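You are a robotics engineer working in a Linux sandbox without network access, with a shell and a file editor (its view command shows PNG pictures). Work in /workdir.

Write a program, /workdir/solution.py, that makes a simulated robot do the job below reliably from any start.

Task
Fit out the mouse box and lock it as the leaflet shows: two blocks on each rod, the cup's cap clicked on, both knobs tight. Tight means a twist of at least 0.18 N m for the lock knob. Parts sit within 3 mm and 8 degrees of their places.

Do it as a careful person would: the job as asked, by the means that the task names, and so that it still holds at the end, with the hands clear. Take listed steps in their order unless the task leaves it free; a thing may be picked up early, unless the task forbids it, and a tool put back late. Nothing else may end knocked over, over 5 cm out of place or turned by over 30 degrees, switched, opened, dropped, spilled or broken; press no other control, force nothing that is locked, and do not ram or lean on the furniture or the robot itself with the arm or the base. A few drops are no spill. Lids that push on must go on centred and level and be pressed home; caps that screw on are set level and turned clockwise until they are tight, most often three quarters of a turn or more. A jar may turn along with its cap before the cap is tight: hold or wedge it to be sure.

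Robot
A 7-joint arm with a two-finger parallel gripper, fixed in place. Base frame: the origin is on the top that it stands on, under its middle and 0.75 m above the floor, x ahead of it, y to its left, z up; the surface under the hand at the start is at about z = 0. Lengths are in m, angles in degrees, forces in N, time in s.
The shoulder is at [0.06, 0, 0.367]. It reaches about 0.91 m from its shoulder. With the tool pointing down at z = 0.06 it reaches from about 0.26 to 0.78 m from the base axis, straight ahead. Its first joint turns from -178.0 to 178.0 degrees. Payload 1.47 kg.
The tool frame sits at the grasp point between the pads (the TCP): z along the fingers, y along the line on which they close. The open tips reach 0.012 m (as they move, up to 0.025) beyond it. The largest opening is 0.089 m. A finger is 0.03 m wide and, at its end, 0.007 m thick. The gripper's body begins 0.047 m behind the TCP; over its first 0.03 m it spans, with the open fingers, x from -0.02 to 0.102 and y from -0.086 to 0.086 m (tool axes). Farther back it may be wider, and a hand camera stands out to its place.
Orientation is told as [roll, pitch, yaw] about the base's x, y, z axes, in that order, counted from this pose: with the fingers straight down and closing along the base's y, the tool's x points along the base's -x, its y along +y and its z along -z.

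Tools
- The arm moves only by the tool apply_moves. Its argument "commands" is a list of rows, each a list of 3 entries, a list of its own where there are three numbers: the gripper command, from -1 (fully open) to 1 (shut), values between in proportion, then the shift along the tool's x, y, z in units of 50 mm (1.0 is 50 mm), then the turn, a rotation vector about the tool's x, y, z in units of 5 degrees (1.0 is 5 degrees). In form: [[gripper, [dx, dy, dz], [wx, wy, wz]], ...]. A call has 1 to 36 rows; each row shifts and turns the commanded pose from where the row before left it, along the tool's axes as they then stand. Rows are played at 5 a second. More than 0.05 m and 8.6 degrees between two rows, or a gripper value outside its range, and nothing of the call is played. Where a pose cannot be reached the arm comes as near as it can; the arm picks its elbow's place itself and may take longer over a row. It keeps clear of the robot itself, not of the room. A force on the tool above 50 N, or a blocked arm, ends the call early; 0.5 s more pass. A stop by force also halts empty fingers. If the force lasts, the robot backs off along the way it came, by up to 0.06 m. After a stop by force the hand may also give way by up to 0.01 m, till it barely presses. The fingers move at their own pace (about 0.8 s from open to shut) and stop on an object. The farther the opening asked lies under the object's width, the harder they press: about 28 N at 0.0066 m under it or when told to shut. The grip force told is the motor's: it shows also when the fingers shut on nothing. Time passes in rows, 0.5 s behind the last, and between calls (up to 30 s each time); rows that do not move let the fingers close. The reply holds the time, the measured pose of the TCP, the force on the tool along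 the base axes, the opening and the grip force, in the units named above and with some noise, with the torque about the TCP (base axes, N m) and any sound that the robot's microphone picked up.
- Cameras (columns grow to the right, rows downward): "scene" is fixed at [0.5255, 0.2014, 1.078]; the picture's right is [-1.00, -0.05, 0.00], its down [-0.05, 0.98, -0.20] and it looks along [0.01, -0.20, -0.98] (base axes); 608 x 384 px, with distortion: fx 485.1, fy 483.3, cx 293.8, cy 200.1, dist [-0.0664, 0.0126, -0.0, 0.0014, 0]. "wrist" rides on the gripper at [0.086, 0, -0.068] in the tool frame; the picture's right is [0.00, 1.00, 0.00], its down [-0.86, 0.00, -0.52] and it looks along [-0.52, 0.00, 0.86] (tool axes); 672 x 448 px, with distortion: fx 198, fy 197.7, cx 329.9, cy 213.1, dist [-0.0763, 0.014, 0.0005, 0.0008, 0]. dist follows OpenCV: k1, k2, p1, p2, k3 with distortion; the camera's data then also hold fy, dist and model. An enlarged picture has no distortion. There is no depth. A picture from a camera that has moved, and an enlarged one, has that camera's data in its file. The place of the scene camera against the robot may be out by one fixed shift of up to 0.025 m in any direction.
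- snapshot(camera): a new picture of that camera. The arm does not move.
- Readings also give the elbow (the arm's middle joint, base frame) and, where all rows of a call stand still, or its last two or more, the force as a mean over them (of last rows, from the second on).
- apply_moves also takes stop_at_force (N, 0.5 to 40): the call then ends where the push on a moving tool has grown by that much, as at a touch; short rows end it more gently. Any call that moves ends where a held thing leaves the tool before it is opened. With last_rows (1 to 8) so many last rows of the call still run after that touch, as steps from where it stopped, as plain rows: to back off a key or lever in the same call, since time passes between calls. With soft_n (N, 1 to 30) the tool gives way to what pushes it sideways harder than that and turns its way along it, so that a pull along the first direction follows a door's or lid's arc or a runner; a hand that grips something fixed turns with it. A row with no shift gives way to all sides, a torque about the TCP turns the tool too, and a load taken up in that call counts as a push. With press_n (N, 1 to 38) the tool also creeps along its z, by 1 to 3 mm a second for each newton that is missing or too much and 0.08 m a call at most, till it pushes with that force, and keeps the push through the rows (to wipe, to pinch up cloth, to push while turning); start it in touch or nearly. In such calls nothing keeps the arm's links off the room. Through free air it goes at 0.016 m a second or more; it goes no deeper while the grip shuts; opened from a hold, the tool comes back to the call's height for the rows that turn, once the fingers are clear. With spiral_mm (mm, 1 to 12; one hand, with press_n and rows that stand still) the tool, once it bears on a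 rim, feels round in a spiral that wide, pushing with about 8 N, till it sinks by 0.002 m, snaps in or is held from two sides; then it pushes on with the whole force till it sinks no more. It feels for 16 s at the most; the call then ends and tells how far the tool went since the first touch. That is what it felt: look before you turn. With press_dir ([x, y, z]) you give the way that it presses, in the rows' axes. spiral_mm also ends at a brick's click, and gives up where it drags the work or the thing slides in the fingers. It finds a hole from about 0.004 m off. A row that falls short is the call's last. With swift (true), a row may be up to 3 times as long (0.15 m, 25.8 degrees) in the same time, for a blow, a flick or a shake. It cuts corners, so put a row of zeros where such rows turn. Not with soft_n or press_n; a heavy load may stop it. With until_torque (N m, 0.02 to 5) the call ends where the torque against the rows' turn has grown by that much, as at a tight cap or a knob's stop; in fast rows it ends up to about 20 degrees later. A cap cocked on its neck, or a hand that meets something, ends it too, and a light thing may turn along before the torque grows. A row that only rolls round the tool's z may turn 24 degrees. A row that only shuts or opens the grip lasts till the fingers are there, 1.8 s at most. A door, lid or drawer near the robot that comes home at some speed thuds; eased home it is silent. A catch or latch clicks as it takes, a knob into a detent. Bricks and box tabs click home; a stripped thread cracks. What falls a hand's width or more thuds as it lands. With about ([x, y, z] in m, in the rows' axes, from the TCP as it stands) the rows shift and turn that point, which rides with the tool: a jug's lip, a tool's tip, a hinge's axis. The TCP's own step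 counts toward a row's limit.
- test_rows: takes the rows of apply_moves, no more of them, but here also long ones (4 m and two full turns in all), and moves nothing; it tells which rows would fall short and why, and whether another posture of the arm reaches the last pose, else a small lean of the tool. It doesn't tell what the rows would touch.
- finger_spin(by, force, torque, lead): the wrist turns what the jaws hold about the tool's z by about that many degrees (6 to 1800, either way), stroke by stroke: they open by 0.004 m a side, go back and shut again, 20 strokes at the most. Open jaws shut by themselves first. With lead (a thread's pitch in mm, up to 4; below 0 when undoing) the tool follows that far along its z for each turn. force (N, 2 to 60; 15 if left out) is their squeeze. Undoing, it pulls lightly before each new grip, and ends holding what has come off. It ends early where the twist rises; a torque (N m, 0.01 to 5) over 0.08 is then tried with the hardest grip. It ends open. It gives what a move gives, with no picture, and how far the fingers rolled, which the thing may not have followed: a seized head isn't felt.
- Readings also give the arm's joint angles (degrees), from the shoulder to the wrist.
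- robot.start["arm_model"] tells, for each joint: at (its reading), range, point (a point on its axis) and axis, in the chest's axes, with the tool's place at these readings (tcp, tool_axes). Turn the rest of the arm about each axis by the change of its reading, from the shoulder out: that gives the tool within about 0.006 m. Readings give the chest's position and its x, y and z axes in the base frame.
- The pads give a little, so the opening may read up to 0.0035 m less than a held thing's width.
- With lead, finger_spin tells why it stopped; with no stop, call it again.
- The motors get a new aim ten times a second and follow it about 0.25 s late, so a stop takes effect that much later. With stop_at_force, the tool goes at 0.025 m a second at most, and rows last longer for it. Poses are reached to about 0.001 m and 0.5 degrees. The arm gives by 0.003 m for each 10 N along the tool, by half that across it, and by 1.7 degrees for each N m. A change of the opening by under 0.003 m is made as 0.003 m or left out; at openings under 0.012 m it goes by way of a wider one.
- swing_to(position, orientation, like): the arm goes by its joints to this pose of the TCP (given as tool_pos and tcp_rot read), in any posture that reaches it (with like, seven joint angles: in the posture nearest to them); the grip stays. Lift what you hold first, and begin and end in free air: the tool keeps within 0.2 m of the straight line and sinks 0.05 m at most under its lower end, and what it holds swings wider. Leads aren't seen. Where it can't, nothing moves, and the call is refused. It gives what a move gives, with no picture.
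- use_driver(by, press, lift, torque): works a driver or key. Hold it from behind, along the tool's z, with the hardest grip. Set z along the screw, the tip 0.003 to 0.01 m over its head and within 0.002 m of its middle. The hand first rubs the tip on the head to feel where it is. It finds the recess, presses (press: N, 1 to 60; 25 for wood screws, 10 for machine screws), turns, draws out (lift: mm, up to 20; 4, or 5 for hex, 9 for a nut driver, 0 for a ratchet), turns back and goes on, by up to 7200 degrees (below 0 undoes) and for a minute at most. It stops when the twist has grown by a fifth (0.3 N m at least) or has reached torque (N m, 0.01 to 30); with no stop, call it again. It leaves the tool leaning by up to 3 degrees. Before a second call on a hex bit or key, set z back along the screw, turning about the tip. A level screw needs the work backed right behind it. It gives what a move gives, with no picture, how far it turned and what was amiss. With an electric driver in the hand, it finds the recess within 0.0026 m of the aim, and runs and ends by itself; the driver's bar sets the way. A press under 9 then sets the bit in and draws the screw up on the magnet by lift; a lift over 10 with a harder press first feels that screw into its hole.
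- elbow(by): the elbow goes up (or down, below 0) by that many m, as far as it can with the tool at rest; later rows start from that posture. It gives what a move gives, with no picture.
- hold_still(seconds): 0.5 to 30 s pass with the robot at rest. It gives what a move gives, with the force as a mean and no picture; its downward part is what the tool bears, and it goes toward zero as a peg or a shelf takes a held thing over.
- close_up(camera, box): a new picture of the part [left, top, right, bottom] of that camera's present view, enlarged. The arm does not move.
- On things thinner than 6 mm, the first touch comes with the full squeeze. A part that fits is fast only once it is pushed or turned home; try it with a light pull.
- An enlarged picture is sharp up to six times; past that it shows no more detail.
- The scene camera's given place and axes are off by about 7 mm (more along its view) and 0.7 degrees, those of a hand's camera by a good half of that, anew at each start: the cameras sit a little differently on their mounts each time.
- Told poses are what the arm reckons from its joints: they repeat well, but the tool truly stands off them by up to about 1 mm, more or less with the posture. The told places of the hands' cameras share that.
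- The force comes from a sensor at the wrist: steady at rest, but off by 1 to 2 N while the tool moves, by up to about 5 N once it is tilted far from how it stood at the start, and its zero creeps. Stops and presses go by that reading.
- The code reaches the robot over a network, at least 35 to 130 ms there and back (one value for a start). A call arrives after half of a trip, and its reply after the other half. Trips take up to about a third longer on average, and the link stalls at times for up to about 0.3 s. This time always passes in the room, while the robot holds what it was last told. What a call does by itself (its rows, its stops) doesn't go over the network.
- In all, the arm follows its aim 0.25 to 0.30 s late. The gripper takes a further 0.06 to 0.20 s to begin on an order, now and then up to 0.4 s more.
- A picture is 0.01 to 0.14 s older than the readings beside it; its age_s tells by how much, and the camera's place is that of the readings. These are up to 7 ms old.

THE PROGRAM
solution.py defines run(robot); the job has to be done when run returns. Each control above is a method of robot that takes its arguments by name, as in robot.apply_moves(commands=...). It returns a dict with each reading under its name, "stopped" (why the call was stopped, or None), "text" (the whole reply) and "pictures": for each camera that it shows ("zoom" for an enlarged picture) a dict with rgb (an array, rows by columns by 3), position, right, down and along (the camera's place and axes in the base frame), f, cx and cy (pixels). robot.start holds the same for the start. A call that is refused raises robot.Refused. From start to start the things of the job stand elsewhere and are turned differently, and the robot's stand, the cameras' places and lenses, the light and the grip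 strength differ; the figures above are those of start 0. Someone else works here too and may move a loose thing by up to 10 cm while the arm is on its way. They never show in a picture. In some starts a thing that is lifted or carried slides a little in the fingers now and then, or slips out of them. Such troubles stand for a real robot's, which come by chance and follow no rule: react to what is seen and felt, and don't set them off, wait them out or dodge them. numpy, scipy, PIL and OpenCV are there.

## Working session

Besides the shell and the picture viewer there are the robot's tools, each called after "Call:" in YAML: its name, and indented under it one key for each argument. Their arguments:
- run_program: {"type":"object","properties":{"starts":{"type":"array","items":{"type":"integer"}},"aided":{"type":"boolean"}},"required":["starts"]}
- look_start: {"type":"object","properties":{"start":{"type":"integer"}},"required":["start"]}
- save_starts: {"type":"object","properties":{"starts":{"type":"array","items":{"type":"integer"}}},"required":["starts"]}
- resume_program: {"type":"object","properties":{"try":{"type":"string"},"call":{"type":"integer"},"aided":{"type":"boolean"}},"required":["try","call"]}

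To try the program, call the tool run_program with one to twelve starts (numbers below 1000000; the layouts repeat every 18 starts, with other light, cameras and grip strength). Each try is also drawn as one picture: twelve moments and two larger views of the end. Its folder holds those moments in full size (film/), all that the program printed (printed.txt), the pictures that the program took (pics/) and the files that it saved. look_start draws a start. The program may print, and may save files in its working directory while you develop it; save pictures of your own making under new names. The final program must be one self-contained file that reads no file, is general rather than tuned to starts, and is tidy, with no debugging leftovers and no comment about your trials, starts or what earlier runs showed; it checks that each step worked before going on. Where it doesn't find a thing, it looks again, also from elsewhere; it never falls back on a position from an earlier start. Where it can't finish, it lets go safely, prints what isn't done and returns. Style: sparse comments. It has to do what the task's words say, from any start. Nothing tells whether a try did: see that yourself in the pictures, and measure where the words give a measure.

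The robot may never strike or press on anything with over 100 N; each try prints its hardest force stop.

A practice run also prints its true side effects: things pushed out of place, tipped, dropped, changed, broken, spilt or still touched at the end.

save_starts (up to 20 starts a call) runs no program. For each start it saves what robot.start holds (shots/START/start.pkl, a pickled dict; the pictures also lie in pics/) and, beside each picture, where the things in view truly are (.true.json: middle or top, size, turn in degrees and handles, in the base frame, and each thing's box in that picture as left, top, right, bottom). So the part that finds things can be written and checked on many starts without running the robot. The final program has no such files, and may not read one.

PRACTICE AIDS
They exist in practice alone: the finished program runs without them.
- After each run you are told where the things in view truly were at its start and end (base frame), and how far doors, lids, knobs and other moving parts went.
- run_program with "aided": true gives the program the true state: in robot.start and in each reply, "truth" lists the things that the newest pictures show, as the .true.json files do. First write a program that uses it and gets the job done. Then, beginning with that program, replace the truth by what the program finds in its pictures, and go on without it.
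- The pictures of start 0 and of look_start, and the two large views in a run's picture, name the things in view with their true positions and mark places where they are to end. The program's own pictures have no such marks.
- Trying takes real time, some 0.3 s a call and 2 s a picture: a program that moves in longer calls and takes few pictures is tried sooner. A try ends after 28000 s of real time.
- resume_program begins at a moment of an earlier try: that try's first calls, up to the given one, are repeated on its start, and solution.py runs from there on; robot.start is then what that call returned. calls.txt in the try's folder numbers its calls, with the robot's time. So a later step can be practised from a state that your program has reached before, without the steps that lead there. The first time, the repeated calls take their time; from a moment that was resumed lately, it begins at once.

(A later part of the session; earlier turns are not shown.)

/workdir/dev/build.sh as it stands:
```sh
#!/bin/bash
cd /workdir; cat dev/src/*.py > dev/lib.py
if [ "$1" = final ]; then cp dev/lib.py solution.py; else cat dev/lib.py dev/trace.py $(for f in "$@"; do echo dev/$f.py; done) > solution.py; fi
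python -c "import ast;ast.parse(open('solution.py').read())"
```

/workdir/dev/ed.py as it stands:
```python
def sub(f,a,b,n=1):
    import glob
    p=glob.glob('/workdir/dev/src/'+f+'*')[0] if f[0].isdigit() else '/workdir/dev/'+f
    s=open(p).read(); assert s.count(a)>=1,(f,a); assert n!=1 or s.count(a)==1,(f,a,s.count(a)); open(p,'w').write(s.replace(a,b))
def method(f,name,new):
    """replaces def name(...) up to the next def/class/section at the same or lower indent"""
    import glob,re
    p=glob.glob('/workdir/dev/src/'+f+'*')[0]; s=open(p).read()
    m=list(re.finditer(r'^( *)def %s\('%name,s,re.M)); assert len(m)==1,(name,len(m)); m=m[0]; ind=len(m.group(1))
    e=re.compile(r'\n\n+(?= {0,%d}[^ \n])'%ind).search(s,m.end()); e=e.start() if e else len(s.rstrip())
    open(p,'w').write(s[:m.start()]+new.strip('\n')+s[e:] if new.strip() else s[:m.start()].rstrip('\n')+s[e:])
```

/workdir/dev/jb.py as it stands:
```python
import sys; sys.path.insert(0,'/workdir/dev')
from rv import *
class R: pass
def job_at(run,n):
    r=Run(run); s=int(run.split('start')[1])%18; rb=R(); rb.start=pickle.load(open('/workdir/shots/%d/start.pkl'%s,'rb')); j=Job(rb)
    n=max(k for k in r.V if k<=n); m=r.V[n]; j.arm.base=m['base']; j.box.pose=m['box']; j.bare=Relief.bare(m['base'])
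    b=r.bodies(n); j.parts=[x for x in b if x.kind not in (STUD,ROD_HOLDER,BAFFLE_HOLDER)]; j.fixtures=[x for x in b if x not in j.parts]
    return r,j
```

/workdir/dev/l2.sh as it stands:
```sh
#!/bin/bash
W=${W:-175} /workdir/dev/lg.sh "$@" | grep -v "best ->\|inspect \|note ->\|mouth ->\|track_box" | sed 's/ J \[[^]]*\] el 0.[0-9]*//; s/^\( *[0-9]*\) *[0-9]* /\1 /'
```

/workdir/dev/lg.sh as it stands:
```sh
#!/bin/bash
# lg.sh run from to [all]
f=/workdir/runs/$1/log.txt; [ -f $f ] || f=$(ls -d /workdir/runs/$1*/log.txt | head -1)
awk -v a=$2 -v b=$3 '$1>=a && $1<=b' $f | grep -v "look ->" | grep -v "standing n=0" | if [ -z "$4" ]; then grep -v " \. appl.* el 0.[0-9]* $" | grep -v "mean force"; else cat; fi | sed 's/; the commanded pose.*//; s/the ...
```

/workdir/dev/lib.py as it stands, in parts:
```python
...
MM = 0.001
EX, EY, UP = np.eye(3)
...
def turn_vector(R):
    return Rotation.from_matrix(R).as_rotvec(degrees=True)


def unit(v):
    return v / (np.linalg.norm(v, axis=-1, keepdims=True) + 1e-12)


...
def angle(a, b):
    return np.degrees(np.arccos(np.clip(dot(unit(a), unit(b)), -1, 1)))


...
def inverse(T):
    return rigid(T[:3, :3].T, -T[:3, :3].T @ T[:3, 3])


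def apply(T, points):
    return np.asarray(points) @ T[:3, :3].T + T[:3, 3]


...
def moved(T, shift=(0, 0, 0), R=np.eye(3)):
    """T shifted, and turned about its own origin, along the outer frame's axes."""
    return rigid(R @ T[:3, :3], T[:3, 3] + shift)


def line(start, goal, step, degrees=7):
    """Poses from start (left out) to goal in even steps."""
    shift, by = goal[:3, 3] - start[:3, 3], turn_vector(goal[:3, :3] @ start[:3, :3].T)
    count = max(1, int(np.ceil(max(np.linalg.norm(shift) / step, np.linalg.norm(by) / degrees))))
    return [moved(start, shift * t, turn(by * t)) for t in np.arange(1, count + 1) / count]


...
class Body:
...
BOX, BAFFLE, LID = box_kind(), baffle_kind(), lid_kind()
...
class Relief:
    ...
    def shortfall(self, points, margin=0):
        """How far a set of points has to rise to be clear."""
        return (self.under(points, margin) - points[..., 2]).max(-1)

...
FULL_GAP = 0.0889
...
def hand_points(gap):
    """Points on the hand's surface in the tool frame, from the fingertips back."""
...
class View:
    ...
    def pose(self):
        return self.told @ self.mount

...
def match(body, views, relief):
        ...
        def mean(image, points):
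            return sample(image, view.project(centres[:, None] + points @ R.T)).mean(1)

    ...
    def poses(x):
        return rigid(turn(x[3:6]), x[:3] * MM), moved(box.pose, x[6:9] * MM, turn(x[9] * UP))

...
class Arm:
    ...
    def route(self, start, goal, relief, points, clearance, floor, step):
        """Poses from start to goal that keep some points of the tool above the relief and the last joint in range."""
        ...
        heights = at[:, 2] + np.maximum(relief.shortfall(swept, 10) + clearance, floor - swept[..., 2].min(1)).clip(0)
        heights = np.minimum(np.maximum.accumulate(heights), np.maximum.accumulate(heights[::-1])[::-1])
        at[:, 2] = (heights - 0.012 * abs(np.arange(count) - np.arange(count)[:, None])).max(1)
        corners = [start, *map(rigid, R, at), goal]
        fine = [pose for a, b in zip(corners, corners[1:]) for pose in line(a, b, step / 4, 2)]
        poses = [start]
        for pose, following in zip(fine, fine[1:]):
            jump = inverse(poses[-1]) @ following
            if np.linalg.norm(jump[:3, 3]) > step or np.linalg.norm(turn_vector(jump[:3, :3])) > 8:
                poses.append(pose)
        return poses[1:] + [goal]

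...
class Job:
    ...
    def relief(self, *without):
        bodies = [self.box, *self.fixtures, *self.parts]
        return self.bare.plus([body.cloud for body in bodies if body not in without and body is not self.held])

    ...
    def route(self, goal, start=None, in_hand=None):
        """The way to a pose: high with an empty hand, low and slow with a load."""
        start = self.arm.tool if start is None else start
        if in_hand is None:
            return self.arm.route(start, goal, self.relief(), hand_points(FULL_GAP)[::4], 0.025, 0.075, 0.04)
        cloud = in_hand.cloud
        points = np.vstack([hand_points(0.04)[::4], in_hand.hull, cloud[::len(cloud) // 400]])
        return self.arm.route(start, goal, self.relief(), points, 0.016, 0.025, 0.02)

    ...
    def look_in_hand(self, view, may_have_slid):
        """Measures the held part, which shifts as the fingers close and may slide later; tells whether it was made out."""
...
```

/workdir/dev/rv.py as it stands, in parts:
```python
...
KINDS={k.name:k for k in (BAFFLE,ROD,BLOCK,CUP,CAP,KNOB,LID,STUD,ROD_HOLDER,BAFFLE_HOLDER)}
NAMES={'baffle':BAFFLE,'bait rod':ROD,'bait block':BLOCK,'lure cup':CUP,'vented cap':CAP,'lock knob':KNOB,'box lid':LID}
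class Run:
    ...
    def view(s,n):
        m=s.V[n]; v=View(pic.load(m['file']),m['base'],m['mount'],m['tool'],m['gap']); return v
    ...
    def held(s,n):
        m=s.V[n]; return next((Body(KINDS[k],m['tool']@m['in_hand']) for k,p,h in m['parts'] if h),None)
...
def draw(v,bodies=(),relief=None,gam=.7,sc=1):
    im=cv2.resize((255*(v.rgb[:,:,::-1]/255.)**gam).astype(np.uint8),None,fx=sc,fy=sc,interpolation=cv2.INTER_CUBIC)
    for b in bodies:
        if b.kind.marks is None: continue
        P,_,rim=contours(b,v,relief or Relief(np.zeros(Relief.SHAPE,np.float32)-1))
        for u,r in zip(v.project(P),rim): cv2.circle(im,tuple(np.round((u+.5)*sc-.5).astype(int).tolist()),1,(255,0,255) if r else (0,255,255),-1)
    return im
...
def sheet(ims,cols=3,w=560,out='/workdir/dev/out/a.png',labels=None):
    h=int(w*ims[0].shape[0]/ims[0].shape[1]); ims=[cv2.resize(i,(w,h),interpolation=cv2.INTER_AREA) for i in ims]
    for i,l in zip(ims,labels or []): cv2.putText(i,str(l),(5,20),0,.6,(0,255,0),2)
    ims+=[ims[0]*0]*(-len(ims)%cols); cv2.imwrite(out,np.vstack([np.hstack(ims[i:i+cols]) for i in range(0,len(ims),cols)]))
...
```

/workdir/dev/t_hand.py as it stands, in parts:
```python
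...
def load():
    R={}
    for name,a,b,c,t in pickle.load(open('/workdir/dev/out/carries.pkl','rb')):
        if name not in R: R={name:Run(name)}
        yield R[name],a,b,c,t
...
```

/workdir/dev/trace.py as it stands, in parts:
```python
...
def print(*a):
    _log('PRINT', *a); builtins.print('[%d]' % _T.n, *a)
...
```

```bash
cd /workdir && W=230 dev/lg.sh 019_start38 196 216 all
```

```text
196   18   . apply 1  [-238.1   62.2   35. ] F [-0.1, -0.2, -0.1] gap 27.9 J [14, 17, 16, 162, -47, 14, 13] el 0.63 ['mean force: [-0.24, -0.15, -0.01]']
197   18   look_in_hand -> True 0.89 hand [ 0.2 -0.4 22.3] axis [-10.5   0.1 -56.3] block [-241.9   61.3   13. ] tilt 0.1 err [0.  0.5 0.7] tilt 0
198   18   . apply 4  [-238.3   61.6   50.7] F [0.0, -0.8, -0.5] gap 27.9 J [10, 13, 22, 164, -38, 17, 6] el 0.64 
198   18  deliver block
199   18   . apply 21  [ 65.4 -33.6 131.8] F [-0.1, -0.9, -0.1] gap 27.9 J [11, 36, 20, 102, -4, 50, 57] el 0.57 
200   18   look_in_hand -> True 0.90 hand [-0.3 -0.6 21.4] axis [-10.5   0.1 -56.3] block [ 64.7 -29.4 110.8] tilt 0.3 err [-0.3  0.5  1.5] tilt 0
200   18   track_box -> [ 0.4  0.4 -0.2] 0.08 q 0.80
200   18   mouth -> [1.1 0.9 0. ]
200   18   set_down [ 66.4 -33.8  87.7]
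201   18    . apply 1  [ 68.1 -33.3 124.2] F [-0.2, -0.6, -0.2] gap 27.9 J [12, 38, 20, 100, -5, 50, 57] el 0.57 
202   18    . apply 1  [ 67.  -33.1 123. ] F [-0.1, -0.2, -0.6] gap 27.9 J [12, 38, 20, 101, -5, 50, 57] el 0.57 
203   18    . apply 1  [ 67.8 -32.  124. ] F [-0.2, -0.4, -0.7] gap 27.9 J [12, 38, 20, 101, -5, 49, 57] el 0.57 
204   18    . apply 16 {'stop_at_force': 7} [ 66.7 -34.3  88.7] F [0.0, -0.6, 0.0] gap 27.9 J [12, 42, 19, 101, -6, 45, 56] el 0.55 ["stopped in row 16: F
204   18   set_down -> True off [ 0.3 -0.5  1. ]
205   18   . apply 1  [ 65.8 -33.1  88.7] F [-0.2, -0.4, -0.4] gap 40.1 J [12, 42, 19, 102, -6, 45, 56] el 0.55 ['mean force: [-0.15, -0.56, -0.25]']
206   18   . apply 4  [ 66.5 -33.6 143.5] F [-0.3, -0.3, -0.5] gap 40.1 J [12, 36, 20, 101, -4, 52, 56] el 0.58 
206   18   confirm block [ 65.8 -30.1  67.7] tilt 0.3 err [ 0.9 -0.2 17.4] tilt 0
207   18    . apply 1  [ 66.7 -33.3 143.3] F [-0.2, -0.6, -0.4] gap 88.3 J [12, 36, 20, 101, -4, 52, 56] el 0.58 ['mean force: [-0.17, -0.41, -0.42]']
208   18    track_box -> [ 0.5  0.4 -0.3] 0.12 q 0.86
208   18    refit -> 0.71 block [ 65.6 -28.6  66.9] tilt 0.1 err [-0.   2.   0.5] tilt 0
208   18  fetch block [-189.5   -0.6   13. ] tilt 0.0 err [0.  0.9 0.6] tilt 0
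209   18   reachable -> cost 0.6 to [-64.5 -29.8  66.7] w 28 in hand [ 0.   0.  20.3] lean 0 open 40/40
210   18   . apply 8  [-154.4  -11.3  115.8] F [-1.2, -4.0, 0.7] gap 42.8 J [-1, 1, 28, 162, 2, 11, 21] el 0.66 ['stops so far: 1, the hardest at 71 N', 'stopped in row 8: the force on the tool passed its limit at 71 N (the readin
211   18   . apply 5  [-151.2   -9.9  251.6] F [0.4, -0.4, -0.8] gap 40.1 J [4, -26, 24, 155, 16, 45, 11] el 0.65 ['stops so far: 1, the hardest at 71 N']
212   18   . swing 0 {'position': [0.41307190090318696, 0.17852620167133007, 0.32], 'orientation': [0, 0, 203.37359469991756], 'like': [23.373594699917554, 0, 0, 115, 0, 65, 0]} [-96.4 -31.6 319.6] F [0.1, -0.7, -0.3] gap 40.1 J [
213   18   . apply 8  [-190.1   -0.5   82.8] F [-0.2, -0.4, -0.1] gap 40.1 J [21, 6, 5, 163, -3, 11, 25] el 0.65 ['stops so far: 1, the hardest at 71 N']
214   18   refit -> 0.94 block [-190.3   -0.4   12.9] tilt 0.0 err [-0.8  1.1  0.6] tilt 0
215   19   reachable -> cost 0.7 to [-64.5 -29.8  66.7] w 28 in hand [ 0.   0.  20.3] lean 0 open 40/40
216   19   . apply 1  [-190.4   -0.5   79.1] F [0.2, -0.2, -0.3] gap 40.1 J [22, 7, 4, 164, -4, 9, 25] el 0.65 ['stops so far: 1, the hardest at 71 N']
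```

```bash
cd /workdir && export OMP_NUM_THREADS=1 OPENBLAS_NUM_THREADS=1 && cat > /tmp/t.py <<'EOF'
import sys; sys.path.insert(0,'/workdir/dev')
from jb import *
r,j=job_at('019_start38',208); a=r.V[208]['tool']; b=r.V[214]['tool']; rel=j.relief()
j.arm.reading=dict(j.arm.reading); j.arm.reading['joint angles']=[12,36,20,101,-4,52,56]
ps=j.route(b,a)
for p,q in zip([a]+ps,ps):
    c=[min(-rel.shortfall(apply(T,hand_points(g)),1) for T in line(p,q,.002))*1e3 for g in (FULL_GAP,.04)]
    print((q[:3,3]*1e3).round(),'tool y',q[:2,1].round(2),'clear',np.round(c))
EOF
python /tmp/t.py
```

```text
[ 35. -32. 136.] tool y [-0.92 -0.39] clear [46. 32.]
[  4. -29. 129.] tool y [-0.9  -0.44] clear [40. 32.]
[-28. -27. 121.] tool y [-0.87 -0.49] clear [32. 27.]
[-67. -22. 120.] tool y [-0.83 -0.55] clear [26. 18.]
[-106.  -16.  118.] tool y [-0.79 -0.62] clear [25. 12.]
[-144.  -10.  118.] tool y [-0.73 -0.68] clear [25. -3.]
[-179.   -3.  100.] tool y [-0.67 -0.74] clear [19. -7.]
[-190.   -1.   83.] tool y [-0.65 -0.76] clear [58. 52.]
```

```bash
cd /workdir && export OMP_NUM_THREADS=1 OPENBLAS_NUM_THREADS=1 && cat > /tmp/e.py <<'EOF'
import sys; sys.path.insert(0,'/workdir/dev')
from ed import *
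sub('60',"            return self.arm.route(start, goal, self.relief(), hand_points(FULL_GAP)[::4], 0.025, 0.075, 0.04)\n",
"""            points = np.vstack([hand_points(gap)[::5] for gap in (FULL_GAP, 0.045, 0)])
            return self.arm.route(start, goal, self.relief(), points, 0.025, 0.06, 0.04)
""")
sub('40','''            if np.linalg.norm(jump[:3, 3]) > step or np.linalg.norm(turn_vector(jump[:3, :3])) > 8:
''','''            corner = np.linalg.norm(np.cross(pose[:3, 3] - poses[-1][:3, 3], unit(following[:3, 3] - poses[-1][:3, 3]))) > 0.002
            if corner or np.linalg.norm(jump[:3, 3]) > step or np.linalg.norm(turn_vector(jump[:3, :3])) > 8:
''')
EOF
python /tmp/e.py && dev/build.sh && python /tmp/t.py; W=200 dev/l2.sh 019_start39 60 250
```

```text
[ 27. -31. 143.] tool y [-0.92 -0.4 ] clear [48. 39.]
[-12. -28. 143.] tool y [-0.89 -0.46] clear [52. 43.]
[-51. -24. 143.] tool y [-0.85 -0.52] clear [52. 41.]
[-90. -19. 143.] tool y [-0.81 -0.59] clear [49. 38.]
[-129.  -13.  146.] tool y [-0.76 -0.66] clear [52. 38.]
[-159.   -7.  144.] tool y [-0.71 -0.71] clear [52. 24.]
[-179.   -3.  114.] tool y [-0.67 -0.74] clear [74. 39.]
[-190.   -1.   96.] tool y [-0.65 -0.76] clear [72. 66.]
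[-190.   -1.   83.] tool y [-0.65 -0.76] clear [60. 54.]
 60   reachable -> cost 0.0 to [64.8 12.  55.4] w 4 in hand [ 0.   0.  31.1] lean 0 open 16/16
 66   look_in_hand -> True 0.67 hand [-0.5  1.1 31.5] axis [  0.3   0.  -57.3] baffle [ 61.9 148.9  29.3] tilt 0.3 err [-1.6 -1.1 -0.1] tilt 1
 67  deliver baffle
 69   look_in_hand -> True 0.62 hand [ 6.6  0.7 36.4] axis [  0.5  -0.6 -57.3] baffle [ 72.5  12.8 121.6] tilt 0.4 err [ 6.5 -1.5  7.2] tilt 4
 69   set_down [57.9 12.2 92.2]
 73    . apply 25 {'stop_at_force': 7} [ 57.9  12.5 146.8] F [0.1, -0.4, 0.9] gap 4.0 ["stopped in row 7: F
 74    . apply 30 {'stop_at_force': 7} [ 58.5  12.3 146.6] F [0.0, 0.0, 0.7] gap 4.0 ["stopped in row 4: F
 76    . apply 28 {'stop_at_force': 7} [ 61.7  15.9 135.8] F [0.2, -0.1, -0.2] gap 4.0 ["stopped in row 8: F
 77    . apply 25 {'stop_at_force': 7} [ 62.5  15.4 135.3] F [0.6, -0.1, 0.6] gap 4.0 ["stopped in row 5: F
 77   set_down -> False off [ 4.6  3.2 43.2]
 80   look_in_hand -> True 0.55 hand [ 6.3  0.8 26. ] axis [  0.7  -0.6 -57.3] baffle [ 64.4  11.9 138.1] tilt 0.3 err [13.3 -0.3 15.7] tilt 19
 80   set_down [58.1 12.4 81.8]
 84    . apply 25 {'stop_at_force': 7} [ 58.8  12.5 136.3] F [0.9, 0.1, 0.9] gap 4.0 ["stopped in row 8: F
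 85    . apply 30 {'stop_at_force': 7} [ 58.6  12.8 136.3] F [1.3, 0.3, 1.3] gap 4.0 ["stopped in row 4: F
 87    . apply 28 {'stop_at_force': 7} [ 65.4  16.4 126.5] F [1.5, -0.2, 0.5] gap 4.0 ["stopped in row 8: F
 88    . apply 25 {'stop_at_force': 7} [ 66.2  16.2 125.8] F [2.3, 0.4, 0.7] gap 4.0 ["stopped in row 4: F
 89    . apply 25 {'stop_at_force': 7} [ 66.2  16.3 125.8] F [2.4, 0.8, 1.1] gap 4.0 ["stopped in row 4: F
 89   set_down -> False off [ 8.1  3.9 44. ]
 92   look_in_hand -> False 0.23 hand [ 6.3  0.8 26. ] axis [  0.7  -0.6 -57.3] baffle [ 65.3  12.3 128.5] tilt 0.3 err [17.   0.1 13.1] tilt 34
 92  PRINT the baffle cannot be made out in the hand
 92  put_down 
 92   deliver baffle
 93    . apply 9  [ 57.6 141.4  94. ] F [0.4, -0.4, -0.1] gap 0.0 ['stopped in row 9: the held thing left the tool
 93  PRINT the baffle slipped out
 93  hunt ('baffle', array([ 57.6, 141.4,  94. ]))
102    . elbow 0 {'by': 0.05530947989221091} [ 24.1  96.5 132.7] F [0.9, 0.6, 0.0] gap 88.8 
106  hunt -> baffle [ 40.6 152.8  20.2] tilt 90.0 err [-0.9 -0.9  1.9] tilt 90
106  fetch baffle [-61.9 150.4  29. ] tilt 0.0 err [-0.9  0.1 -0.3] tilt 0
107   reachable -> cost 0.1 to [64.7 12.  55.8] w 4 in hand [ 0.   0.  31.1] lean 0 open 16/16
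109   refit -> 0.97 baffle [-62.8 150.   29.3] tilt 0.1 err [-1.8 -0.3 -0.1] tilt 0
110   reachable -> cost 0.0 to [64.7 12.  55.8] w 4 in hand [ 0.   0.  31.1] lean 0 open 16/16
116   look_in_hand -> True 0.75 hand [ 1.5  0.8 30.3] axis [ -0.1  -0.2 -57.3] baffle [-62.3 149.5  29.4] tilt 0.2 err [-1.3 -0.8  0. ] tilt 1
117  deliver baffle
118   . apply 13  [-16.8 111.1 110.5] F [-0.3, 0.0, -0.2] gap 0.0 ['stopped in row 5: the held thing left the tool
118  PRINT the baffle slipped out
118  hunt ('baffle', array([-16.8, 111.1, 110.5]))
130  hunt -> baffle [-59.1 115.1   7.1] tilt 90.0 err [-0.9  0.2  0.8] tilt 90
130  fetch baffle [ 40.6 152.8  20.2] tilt 90.0 err [-0.9 -0.9  1.9] tilt 90
131   reachable -> cost 7.7 to [ 62.1 150.3  29. ] w 84 in hand [-0.   0.  14.3] lean 40 open 89/89
133   refit -> 0.77 baffle [ 40.2 153.9  20.1] tilt 89.6 err [-1.3  0.3  1.7] tilt 90
134   reachable -> cost 7.6 to [ 62.1 150.3  29. ] w 84 in hand [-0.   0.  14.3] lean 40 open 89/89
140   look_in_hand -> True 0.98 hand [-0.1 -0.1 14.8] axis [ 44.   -0.3 -36.7] baffle [ 40.7 153.3  19.8] tilt 90.0 err [-0.1  0.3  1.4] tilt 89
141  deliver baffle
143   . elbow 0 {'by': 0.031201519691828328} [ 61.7 161.7  75.1] F [0.4, 0.9, -1.5] gap 84.0 
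144   look_in_hand -> True 0.89 hand [ 1.   0.3 15.1] axis [ 44.3  -0.3 -36.4] baffle [ 61.5 149.4  66.3] tilt 0.4 err [-1.2  0.1  1. ] tilt 179
144   set_down [ 62.3 162.6  37.8]
148    . apply 13 {'stop_at_force': 7} [ 62.7 162.6  39.5] F [0.3, 0.7, -0.8] gap 84.0 ["stopped in row 13: F
148   set_down -> True off [ 0.3 -0.   1.8]
150   confirm baffle [ 62.4 150.3  30.7] tilt 0.3 err [ -0.4   1.  -34.6] tilt 179
153    refit -> 0.94 baffle [ 62.3 150.3  28.6] tilt 0.1 err [-1.1  0.3 -0.7] tilt 180
153  fetch baffle [ 62.3 150.3  28.6] tilt 0.1 err [-1.1  0.3 -0.7] tilt 180
154   reachable -> cost 0.1 to [64.7 12.  55.8] w 4 in hand [ 0.   0.  31.1] lean 0 open 16/16
156   refit -> 0.95 baffle [ 61.8 149.4  28.9] tilt 0.1 err [-1.6 -0.6 -0.4] tilt 180
157   reachable -> cost 0.0 to [64.7 12.  55.8] w 4 in hand [ 0.   0.  31.1] lean 0 open 16/16
163   look_in_hand -> True 0.90 hand [ 0.1  0.6 28.9] axis [  0.4   0.  -57.3] baffle [ 61.8 149.3  30.1] tilt 0.8 err [-1.6 -0.8  0.8] tilt 179
164  deliver baffle
165   . apply 10  [ 66.8  90.2 133.6] F [-0.2, -0.2, -0.1] gap 0.0 ['stopped in row 5: the held thing left the tool
165  PRINT the baffle slipped out
165  hunt ('baffle', array([ 66.8,  90.2, 133.6]))
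174    . elbow 0 {'by': 0.045498827369929495} [ 45.1  44.5 119.5] F [0.9, 0.5, -0.1] gap 88.8 
178  hunt -> baffle [ 61.1 100.4   7.1] tilt 90.0 err [-0.8 -0.2  0.7] tilt 90
178  fetch baffle [ 61.1 100.4   7.1] tilt 90.0 err [-0.8 -0.2  0.7] tilt 90
179   reachable -> cost 9.8 to [ 62.1 150.3  29. ] w 84 in hand [-4.   0.  23.1] lean 50 open 89/89
181   . elbow 0 {'by': 0.05850533337421532} [ 61.1 115.4  70.3] F [0.4, 0.8, -1.5] gap 88.8 
187   look_in_hand -> True 0.99 hand [-3.9  0.4 24.1] axis [-36.8   0.3 -43.9] baffle [ 60.3 100.1   7.3] tilt 89.9 err [-0.9  0.3  1. ] tilt 90
188  deliver baffle
190   look_in_hand -> True 0.97 hand [-5.8 -0.5 24. ] axis [-36.7   0.1 -44. ] baffle [ 62.  147.4  66.9] tilt 0.4 err [-0.7 -0.5  1.5] tilt 1
190   set_down [ 62.5 170.1  43.7]
194    . apply 13 {'stop_at_force': 7} [ 63.2 170.6  44.7] F [-0.5, 0.5, -0.6] gap 84.0 ["stopped in row 13: F
194   set_down -> True off [0.7 0.4 1. ]
196   confirm baffle [ 62.7 150.7  30. ] tilt 0.1 err [  0.    2.8 -35.3] tilt 1
199    refit -> 0.74 baffle [ 62.1 154.4  28.9] tilt 0.0 err [-0.6  2.2  0.5] tilt 5
202    refit -> 0.70 baffle [ 62.7 153.2  29. ] tilt 0.0 err [-0.   1.   0.6] tilt 5
202  fetch baffle [ 62.7 153.2  29. ] tilt 0.0 err [-0.   1.   0.6] tilt 5
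203   reachable -> cost 0.1 to [64.7 12.  55.8] w 4 in hand [ 0.   0.  31.1] lean 0 open 16/16
205   refit -> 0.43 baffle [ 60.9 153.   28.8] tilt 0.0 err [-1.8  0.8  0.5] tilt 5
205  PRINT the baffle is not where it was
205  hunt ('baffle', array([ 60.9, 153. ,  28.8]))
214    . elbow 0 {'by': 0.03234234533359437} [ 45.7  97.6 132.4] F [0.7, 0.8, -0.1] gap 88.8 
218  hunt -> baffle [ 62.  153.5  29.5] tilt 0.0 err [-0.7  1.3  1.2] tilt 5
218  fetch baffle [ 62.  153.5  29.5] tilt 0.0 err [-0.7  1.3  1.2] tilt 5
219   reachable -> cost 0.1 to [64.7 12.  55.8] w 4 in hand [ 0.   0.  31.1] lean 0 open 16/16
226   look_in_hand -> False 0.05 hand [ 0.3 -1.8 31.3] axis [ -0.5   0.3 -57.3] baffle [ 62.  153.5  29.5] tilt 0.0 err [-1.4  2.   0.2] tilt 1
228  PRINT the baffle was not between the fingers
228  hunt ('baffle', array([ 62. , 153.5,  29.5]))
240  hunt -> baffle [ 62.6 150.2  29.5] tilt 0.0 err [-1.5 -0.5  0.1] tilt 0
240  fetch baffle [ 62.6 150.2  29.5] tilt 0.0 err [-1.5 -0.5  0.1] tilt 0
241   reachable -> cost 0.1 to [64.7 12.  55.8] w 4 in hand [ 0.   0.  31.1] lean 0 open 16/16
248   look_in_hand -> True 0.68 hand [-0.2  0.8 29.7] axis [  0.3  -0.3 -57.3] baffle [ 62.5 149.5  30.2] tilt 0.4 err [-0.9 -0.6  0.8] tilt 1
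249  deliver baffle
```

```bash
cd /workdir && export OMP_NUM_THREADS=1 OPENBLAS_NUM_THREADS=1 && cat > dev/t_slides.py <<'EOF'
import sys,os; sys.path.insert(0,'/workdir/dev')
from rv import *
def pairs():
  for d in sorted(glob.glob('/workdir/runs/0[12]*')):
    if not os.path.exists(d+'/views.pkl'): continue
    try: V=pickle.load(open(d+'/views.pkl','rb'))
    except Exception: continue
    last=None
    for v in V:
        if not v.get('truth') or v.get('in_hand') is None: last=None if v.get('in_hand') is None else last; continue
        k=KINDS[[p[0] for p in v['parts'] if p[2]][0]]; at=(v['tool']@v['in_hand'])[:3,3]
        c=[(apply(v['base'],t['centre'])-(.01*UP if k is LID else 0),t) for t in v['truth'] if NAMES.get(t['name']) is k]
        if not c: continue
        p,t=min(c,key=lambda c:np.linalg.norm(c[0]-at))
        if np.linalg.norm(p-at)>.03: continue
        h=apply(inverse(v['tool']),p)
        if 'fetch' in v['caller']: last=(v,h,t)
        elif last: yield d,k,last,(v,h,t); last=None
if __name__=='__main__':
  n=0
  for d,k,(v0,h0,t0),(v,h,t) in pairs():
    n+=1; dw=v['tool'][:3,:3]@(h-h0)*1e3; ex=Body(k,v['tool']@v['in_hand']).tilt; tl=min(t['tilt'],180-t['tilt']) if k.either_way_up else t['tilt']
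    if np.linalg.norm(dw)>2.8 or abs(tl-ex)>3.5: print(d[-11:],v['n'],k.name,'w%.0f'%(v['gap']*1e3),'hand',((h-h0)*1e3).round(),'world',dw.round(),'tilt',tl,'expected %.0f'%ex,'lean %.0f %.0f'%(angle(v0['tool'][:3,2],-UP),angle(v['tool'][:3,2],-UP)),'dyaw',t.get('yaw'))
  print(n)
EOF
python dev/t_slides.py
```

```text
/013_start6 55 baffle w4 hand [-1.  0. 13.] world [  1.  -0. -13.] tilt 3 expected 0 lean 2 1 dyaw 1.0
/013_start6 192 baffle w84 hand [ 0. -0.  2.] world [ 0. -2. -1.] tilt 6 expected 0 lean 37 51 dyaw 0.0
/013_start6 229 baffle w84 hand [-1. -0.  1.] world [0. 1. 0.] tilt 5 expected 1 lean 40 51 dyaw 1.0
015_start18 315 knob w27 hand [ 1. -1. -7.] world [1. 3. 7.] tilt 1 expected 0 lean 10 11 dyaw -40.0
015_start19 369 knob w27 hand [ 1.  1. -2.] world [ 1. -2.  2.] tilt 1 expected 0 lean 20 20 dyaw -75.0
015_start26 109 rod w6 hand [-0. -0.  5.] world [-0.  0. -5.] tilt 0 expected 0 lean 0 0 dyaw -107.0
016_start24 262 cap w40 hand [-1.  0. -9.] world [ 0. -1.  9.] tilt 0 expected 0 lean 0 0 dyaw -166.0
016_start24 297 lid w70 hand [-1.  0.  3.] world [-0.  0. -3.] tilt 1 expected 0 lean 25 25 dyaw -180.0
016_start26 63 baffle w2 hand [ 0. -1. 16.] world [  0.   1. -16.] tilt 2 expected 0 lean 0 0 dyaw -134.0
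017_start18 399 block w27 hand [-0. -1. -3.] world [1. 0. 3.] tilt 0 expected 0 lean 0 0 dyaw 109.0
017_start18 452 cup w33 hand [-0. -1. -0.] world [-1. -0. -0.] tilt 150 expected 28 lean 8 42 dyaw 59.0
017_start19 292 cup w34 hand [-0.  1. -1.] world [ 1. -0.  1.] tilt 151 expected 28 lean 19 42 dyaw -166.0
017_start19 364 cup w33 hand [-1.  1.  0.] world [-1. -0.  0.] tilt 151 expected 28 lean 29 31 dyaw 159.0
017_start24 510 cap w40 hand [0. 1. 0.] world [ 1.  0. -0.] tilt 171 expected 0 lean 4 10 dyaw -113.0
017_start24 576 cap w40 hand [-1.  1. -1.] world [-1.  1.  1.] tilt 176 expected 0 lean 3 2 dyaw -129.0
017_start24 631 lid w70 hand [-2.  1.  3.] world [-1.  1. -3.] tilt 1 expected 0 lean 24 24 dyaw -180.0
017_start27 393 cup w34 hand [-0.  0.  0.] world [ 0. -0.  0.] tilt 153 expected 28 lean 21 43 dyaw -22.0
017_start27 465 cup w34 hand [ 0.  0. -0.] world [ 0. -0. -0.] tilt 150 expected 28 lean 30 31 dyaw -180.0
018_start19 160 baffle w84 hand [ 0. -0.  0.] world [ 0.  0. -0.] tilt 86 expected 90 lean 7 8 dyaw -1.0
018_start19 780 lid w14 hand [-5.  0. -0.] world [-5. -0. -2.] tilt 0 expected 0 lean 1 24 dyaw -135.0
018_start21 573 cap w40 hand [-1.  0.  0.] world [ 0. -1. -1.] tilt 130 expected 50 lean 30 10 dyaw 168.0
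019_start32 441 knob w28 hand [1. 1. 0.] world [ 1.  1. -1.] tilt 5 expected 0 lean 13 50 dyaw 93.0
019_start35 99 baffle w4 hand [ 0. -1.  5.] world [ 0.  1. -5.] tilt 1 expected 0 lean 0 0 dyaw -180.0
019_start39 69 baffle w4 hand [-1. -1. 12.] world [ -1.   1. -12.] tilt 4 expected 0 lean 0 0 dyaw -135.0
019_start39 296 baffle w4 hand [ 1. -1.  8.] world [ 1.  1. -8.] tilt 2 expected 0 lean 1 1 dyaw 45.0
552
```

```bash
cd /workdir && export OMP_NUM_THREADS=1 OPENBLAS_NUM_THREADS=1 && cat > /tmp/t.py <<'EOF'
import sys; sys.path.insert(0,'/workdir/dev')
from rv import *
ims=[]
for run,n,dz in (('019_start39',66,0),('019_start39',69,12),('019_start39',296,8),('016_start26',63,16)):
    r=Run(run); v=r.view(n); b=r.held(n); v.held=b; b.pose=moved(b.pose,-dz*MM*UP); ims.append(draw(v,[b],gam=.8))
sheet(ims,2,700)
EOF
python /tmp/t.py
```

```text
(no output)
```

View /workdir/dev/out/a.png

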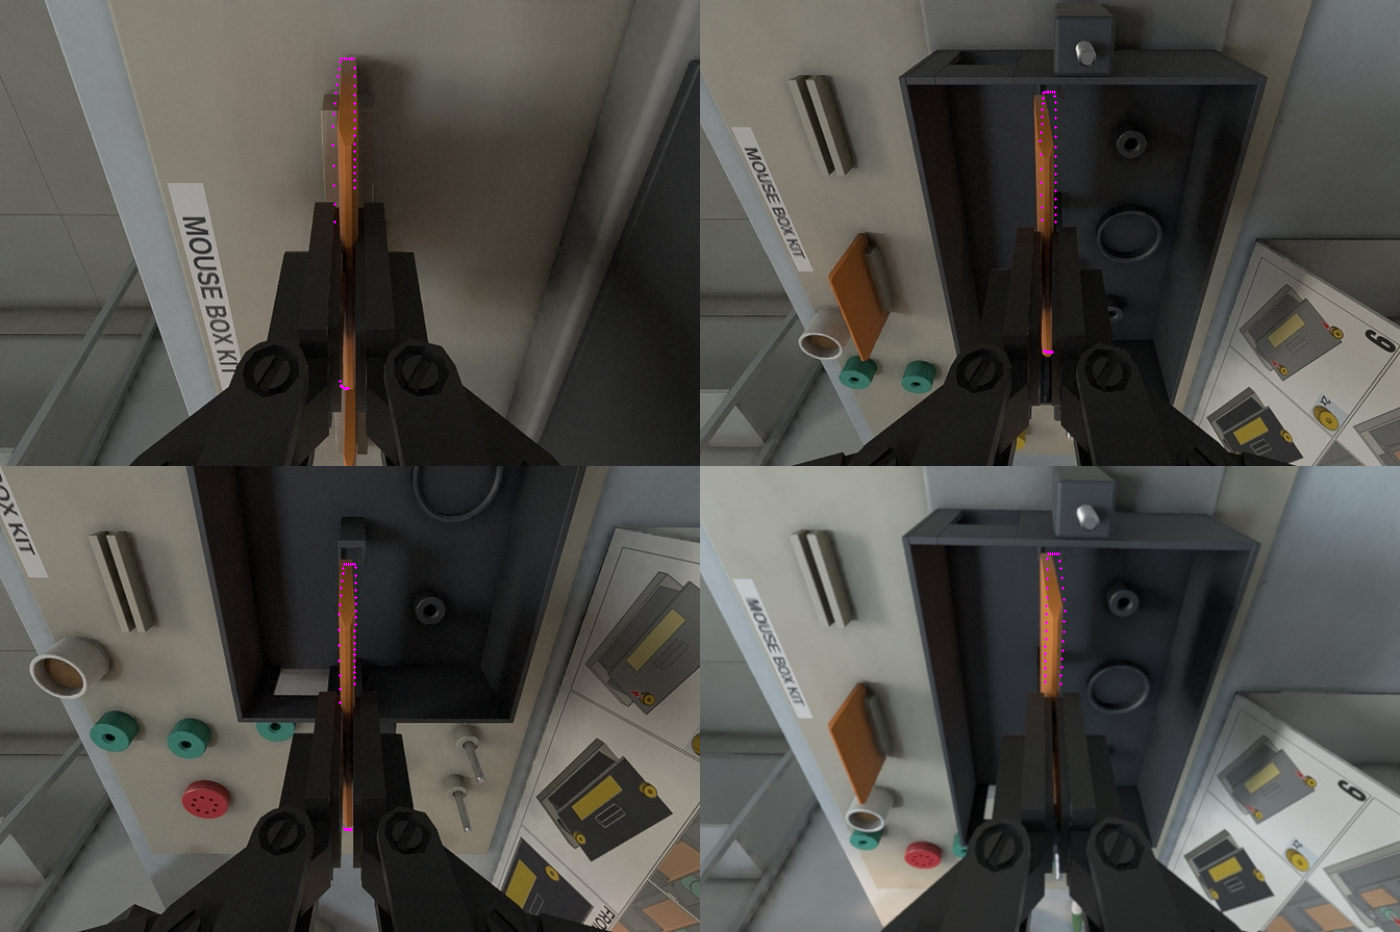

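```bash
cd /workdir && export OMP_NUM_THREADS=1 OPENBLAS_NUM_THREADS=1 && cat > dev/t_inhand.py <<'EOF'
import sys,os; sys.path.insert(0,'/workdir/dev')
from t_slides import *; from jb import *
from multiprocessing import Pool
def one(c):
    d,n,slid,dh,ttl=c; r,j=job_at(d,n); m=r.V[n]; b=r.held(n); j.held=b; j.parts.append(b); j.in_hand=Body(b.kind,m['in_hand'].copy()); v=r.view(n); v.held=b; t0=time.time()
    ok=j.look_in_hand(v,True); e=(j.in_hand.at-m['in_hand'][:3,3]-dh)*1e3
    return slid,d[-11:],n,b.kind.name,ok,e,b.tilt,ttl,match(b,[v],j.relief()),dh*1e3,time.time()-t0
if __name__=='__main__':
    cv2.setNumThreads(1); cs=[]
    for d,k,(v0,h0,t0),(v,h,t) in pairs():
        if d.split('/')[-1][:3]<'013' or (len(sys.argv)>1 and k.name not in sys.argv): continue
        ex=Body(k,v['tool']@v['in_hand']).tilt; tl=min(t['tilt'],180-t['tilt']) if k.either_way_up else t['tilt']
        if abs(tl-ex)>30: continue
        slid=np.linalg.norm(h-h0)>.0028
        if slid or d.split('/')[-1][:3]>='019' or k is BAFFLE: cs.append((d,v['n'],slid,h-h0,tl))
    with Pool(2) as P: res=P.map(one,cs,4)
    for s,d,n,k,ok,e,tl,ttl,q,dh,t in res:
        if s or not ok or np.linalg.norm(e)>2.6 or abs(tl-ttl)>2.5: print('SLID' if s else '    ',d,n,k,ok,'slide',dh.round(),'err',e.round(1),'tilt %.1f/%d q %.2f %.1fs'%(tl,ttl,q,t))
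    print(len(res),'rms',np.sqrt(np.mean([x[5]**2 for x in res if not x[0]],0)))
EOF
time python dev/t_inhand.py
```

```text
SLID /013_start6 55 baffle True slide [-1.  0. 13.] err [ 1.1  0.3 -4.2] tilt 0.9/3 q 0.60 0.5s
     /013_start6 192 baffle True slide [ 0. -0.  2.] err [ 0.7  0.2 -1.4] tilt 0.4/6 q 0.33 0.5s
     /013_start6 229 baffle True slide [-1. -0.  1.] err [ 1.   0.3 -1. ] tilt 1.0/5 q 0.00 0.0s
     /014_start1 68 baffle True slide [-1. -1.  1.] err [ 2.3  1.3 -2.8] tilt 0.1/1 q 0.98 0.1s
     /014_start7 64 baffle True slide [0. 1. 0.] err [ 1.7  0.3 -3.1] tilt 0.4/0 q 0.90 0.2s
     /014_start7 89 baffle True slide [0. 0. 1.] err [ 1.8  0.9 -2.2] tilt 0.5/1 q 0.88 0.3s
SLID 015_start18 315 knob True slide [ 1. -1. -7.] err [-0.6 -0.4 -0.1] tilt 0.7/1 q 0.95 0.1s
SLID 015_start19 369 knob True slide [ 1.  1. -2.] err [ 1.7 -0.4 -1.1] tilt 0.8/1 q 0.94 0.2s
     015_start21 61 baffle True slide [-0. -1.  0.] err [ 2.   0.5 -2.4] tilt 0.8/0 q 0.89 0.3s
SLID 015_start26 109 rod True slide [-0. -0.  5.] err [-0.4 -0.4  0.3] tilt 1.0/0 q 0.77 0.2s
SLID 016_start24 262 cap True slide [-1.  0. -9.] err [ 0.7 -0.7 -0.1] tilt 0.3/0 q 0.84 0.6s
SLID 016_start24 297 lid True slide [-1.  0.  3.] err [ 0.8 -0.5  0.7] tilt 0.5/1 q 0.92 0.3s
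SLID 016_start26 63 baffle True slide [ 0. -1. 16.] err [  5.8  -1.3 -17.1] tilt 0.8/2 q 0.75 0.4s
SLID 017_start18 399 block True slide [-0. -1. -3.] err [ 2.9  0.6 -1.6] tilt 0.6/0 q 0.95 0.3s
     017_start24 116 baffle True slide [ 1.  0. -1.] err [-2.6 -0.1  0.7] tilt 0.2/0 q 0.76 0.5s
SLID 017_start24 631 lid True slide [-2.  1.  3.] err [ 0.9 -0.8  1. ] tilt 0.4/1 q 0.90 0.3s
     017_start27 98 baffle True slide [-0.  0.  0.] err [-1.7 -0.3  5.1] tilt 1.0/2 q 0.94 0.1s
     018_start18 211 baffle True slide [ 0. -1.  1.] err [ 3.7  0.8 -9.9] tilt 0.1/0 q 0.86 0.5s
SLID 018_start19 780 lid True slide [-5.  0. -0.] err [ 4.9 -0.1  0.5] tilt 0.3/0 q 0.98 0.1s
     018_start21 69 baffle True slide [-0.  1.  0.] err [ 1.4 -1.3 -2.4] tilt 0.5/0 q 0.89 0.3s
     019_start32 74 baffle True slide [ 0. -1.  1.] err [ 1.2  0.7 -2.2] tilt 1.0/0 q 0.96 0.1s
     019_start32 441 knob True slide [1. 1. 0.] err [-4.3 -0.9  3.4] tilt 0.6/5 q 0.84 0.5s
     019_start33 267 cap True slide [-1.  0. -0.] err [ 3.6 -1.3 -2. ] tilt 0.2/0 q 0.84 0.6s
     019_start34 266 cap True slide [-0.  1. -1.] err [ 1.4 -2.1 -0.7] tilt 0.6/0 q 0.70 0.6s
SLID 019_start35 99 baffle True slide [ 0. -1.  5.] err [-0.1  0.7 -0.4] tilt 0.5/1 q 0.81 0.5s
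     019_start35 251 block True slide [ 1.  1. -0.] err [ 2.  -1.  -1.7] tilt 0.4/0 q 0.94 0.3s
     019_start35 474 knob True slide [0. 1. 1.] err [-1.8 -1.6  1.2] tilt 1.5/1 q 0.82 0.5s
     019_start38 68 baffle True slide [-1. -0.  1.] err [ 1.9  0.8 -2.6] tilt 0.8/0 q 0.96 0.1s
SLID 019_start39 69 baffle True slide [-1. -1. 12.] err [ 8.1  0.4 -7.3] tilt 0.4/4 q 0.62 0.5s
     019_start39 274 baffle True slide [1. 1. 0.] err [-2.2 -2.  -0.6] tilt 0.4/0 q 0.99 0.1s
SLID 019_start39 296 baffle True slide [ 1. -1.  8.] err [0.3 0.9 0. ] tilt 0.7/2 q 0.77 0.5s
229 rms [1.04 0.77 1.26]
real	0m27.950s
user	0m51.285s
sys	0m2.034s
```

```bash
cd /workdir && export OMP_NUM_THREADS=1 OPENBLAS_NUM_THREADS=1 && sed -i "s/e=(j.in_hand.at-m\['in_hand'\]\[:3,3\]-dh)\*1e3/e=(j.in_hand.at-h)*1e3/; s/d,n,slid,dh,ttl=c/d,n,slid,dh,ttl,h=c/; s/slid,h-h0,tl))/slid,h-h0,tl,h))/" dev/t_inhand.py && python dev/t_inhand.py | cut -c1-130
```

```text
SLID /013_start6 55 baffle True slide [-1.  0. 13.] err [-0.3  0.  -2.3] tilt 0.9/3 q 0.60 0.5s
     /013_start6 192 baffle True slide [ 0. -0.  2.] err [ 0.8  1.8 -4. ] tilt 0.4/6 q 0.33 0.5s
     /013_start6 229 baffle True slide [-1. -0.  1.] err [ 2.5 -0.3 -2.3] tilt 1.0/5 q 0.00 0.0s
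SLID 015_start18 315 knob True slide [ 1. -1. -7.] err [-2.3  0.2 -0.5] tilt 0.7/1 q 0.95 0.1s
SLID 015_start19 369 knob True slide [ 1.  1. -2.] err [-2.6 -0.6  2.4] tilt 0.8/1 q 0.94 0.2s
     015_start21 61 baffle True slide [-0. -1.  0.] err [ 0.5 -1.  -2.8] tilt 0.8/0 q 0.89 0.3s
SLID 015_start26 109 rod True slide [-0. -0.  5.] err [-1.1 -0.6 -0. ] tilt 1.0/0 q 0.77 0.2s
     016_start18 70 baffle True slide [-0. -1.  1.] err [ 0.4  0.3 -2.7] tilt 1.2/1 q 0.91 0.2s
SLID 016_start24 262 cap True slide [-1.  0. -9.] err [-0.9 -0.4  0.1] tilt 0.3/0 q 0.84 0.6s
SLID 016_start24 297 lid True slide [-1.  0.  3.] err [1.  0.4 0.6] tilt 0.5/1 q 0.92 0.3s
SLID 016_start26 63 baffle True slide [ 0. -1. 16.] err [  4.9  -1.  -17.1] tilt 0.8/2 q 0.75 0.5s
SLID 017_start18 399 block True slide [-0. -1. -3.] err [ 2.4  0.9 -2.6] tilt 0.6/0 q 0.95 0.3s
     017_start21 66 baffle True slide [ 0. -1.  0.] err [ 0.1 -1.  -2.8] tilt 0.7/0 q 0.91 0.1s
SLID 017_start24 631 lid True slide [-2.  1.  3.] err [ 1.  -0.4  1.1] tilt 0.4/1 q 0.90 0.4s
     017_start27 98 baffle True slide [-0.  0.  0.] err [-0.4 -0.9  3. ] tilt 1.0/2 q 0.94 0.1s
     018_start18 211 baffle True slide [ 0. -1.  1.] err [  3.1   0.2 -10.2] tilt 0.1/0 q 0.86 0.5s
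SLID 018_start19 780 lid True slide [-5.  0. -0.] err [ 0.9 -0.2  0.8] tilt 0.3/0 q 0.98 0.1s
     018_start21 69 baffle True slide [-0.  1.  0.] err [-0.4 -2.3 -2.2] tilt 0.5/0 q 0.89 0.3s
     018_start21 90 baffle True slide [-0.  1.  1.] err [-0.9 -2.2 -2. ] tilt 0.9/1 q 0.87 0.4s
     019_start32 441 knob True slide [1. 1. 0.] err [-3.7 -0.4  3.7] tilt 0.6/5 q 0.84 0.5s
     019_start33 267 cap True slide [-1.  0. -0.] err [ 2.8 -0.1 -2. ] tilt 0.2/0 q 0.84 0.6s
SLID 019_start35 99 baffle True slide [ 0. -1.  5.] err [-0.7  0.8 -0.1] tilt 0.5/1 q 0.81 0.4s
     019_start36 318 knob True slide [ 0. -0. -0.] err [-2.5 -0.   1.4] tilt 0.6/3 q 0.89 0.3s
     019_start38 68 baffle True slide [-1. -0.  1.] err [ 1.3 -0.5 -2.3] tilt 0.8/0 q 0.96 0.1s
SLID 019_start39 69 baffle True slide [-1. -1. 12.] err [ 6.5  1.5 -7.2] tilt 0.4/4 q 0.62 0.5s
SLID 019_start39 296 baffle True slide [ 1. -1.  8.] err [-1.   1.9 -0.6] tilt 0.7/2 q 0.77 0.5s
229 rms [1.04 0.78 1.31]
```

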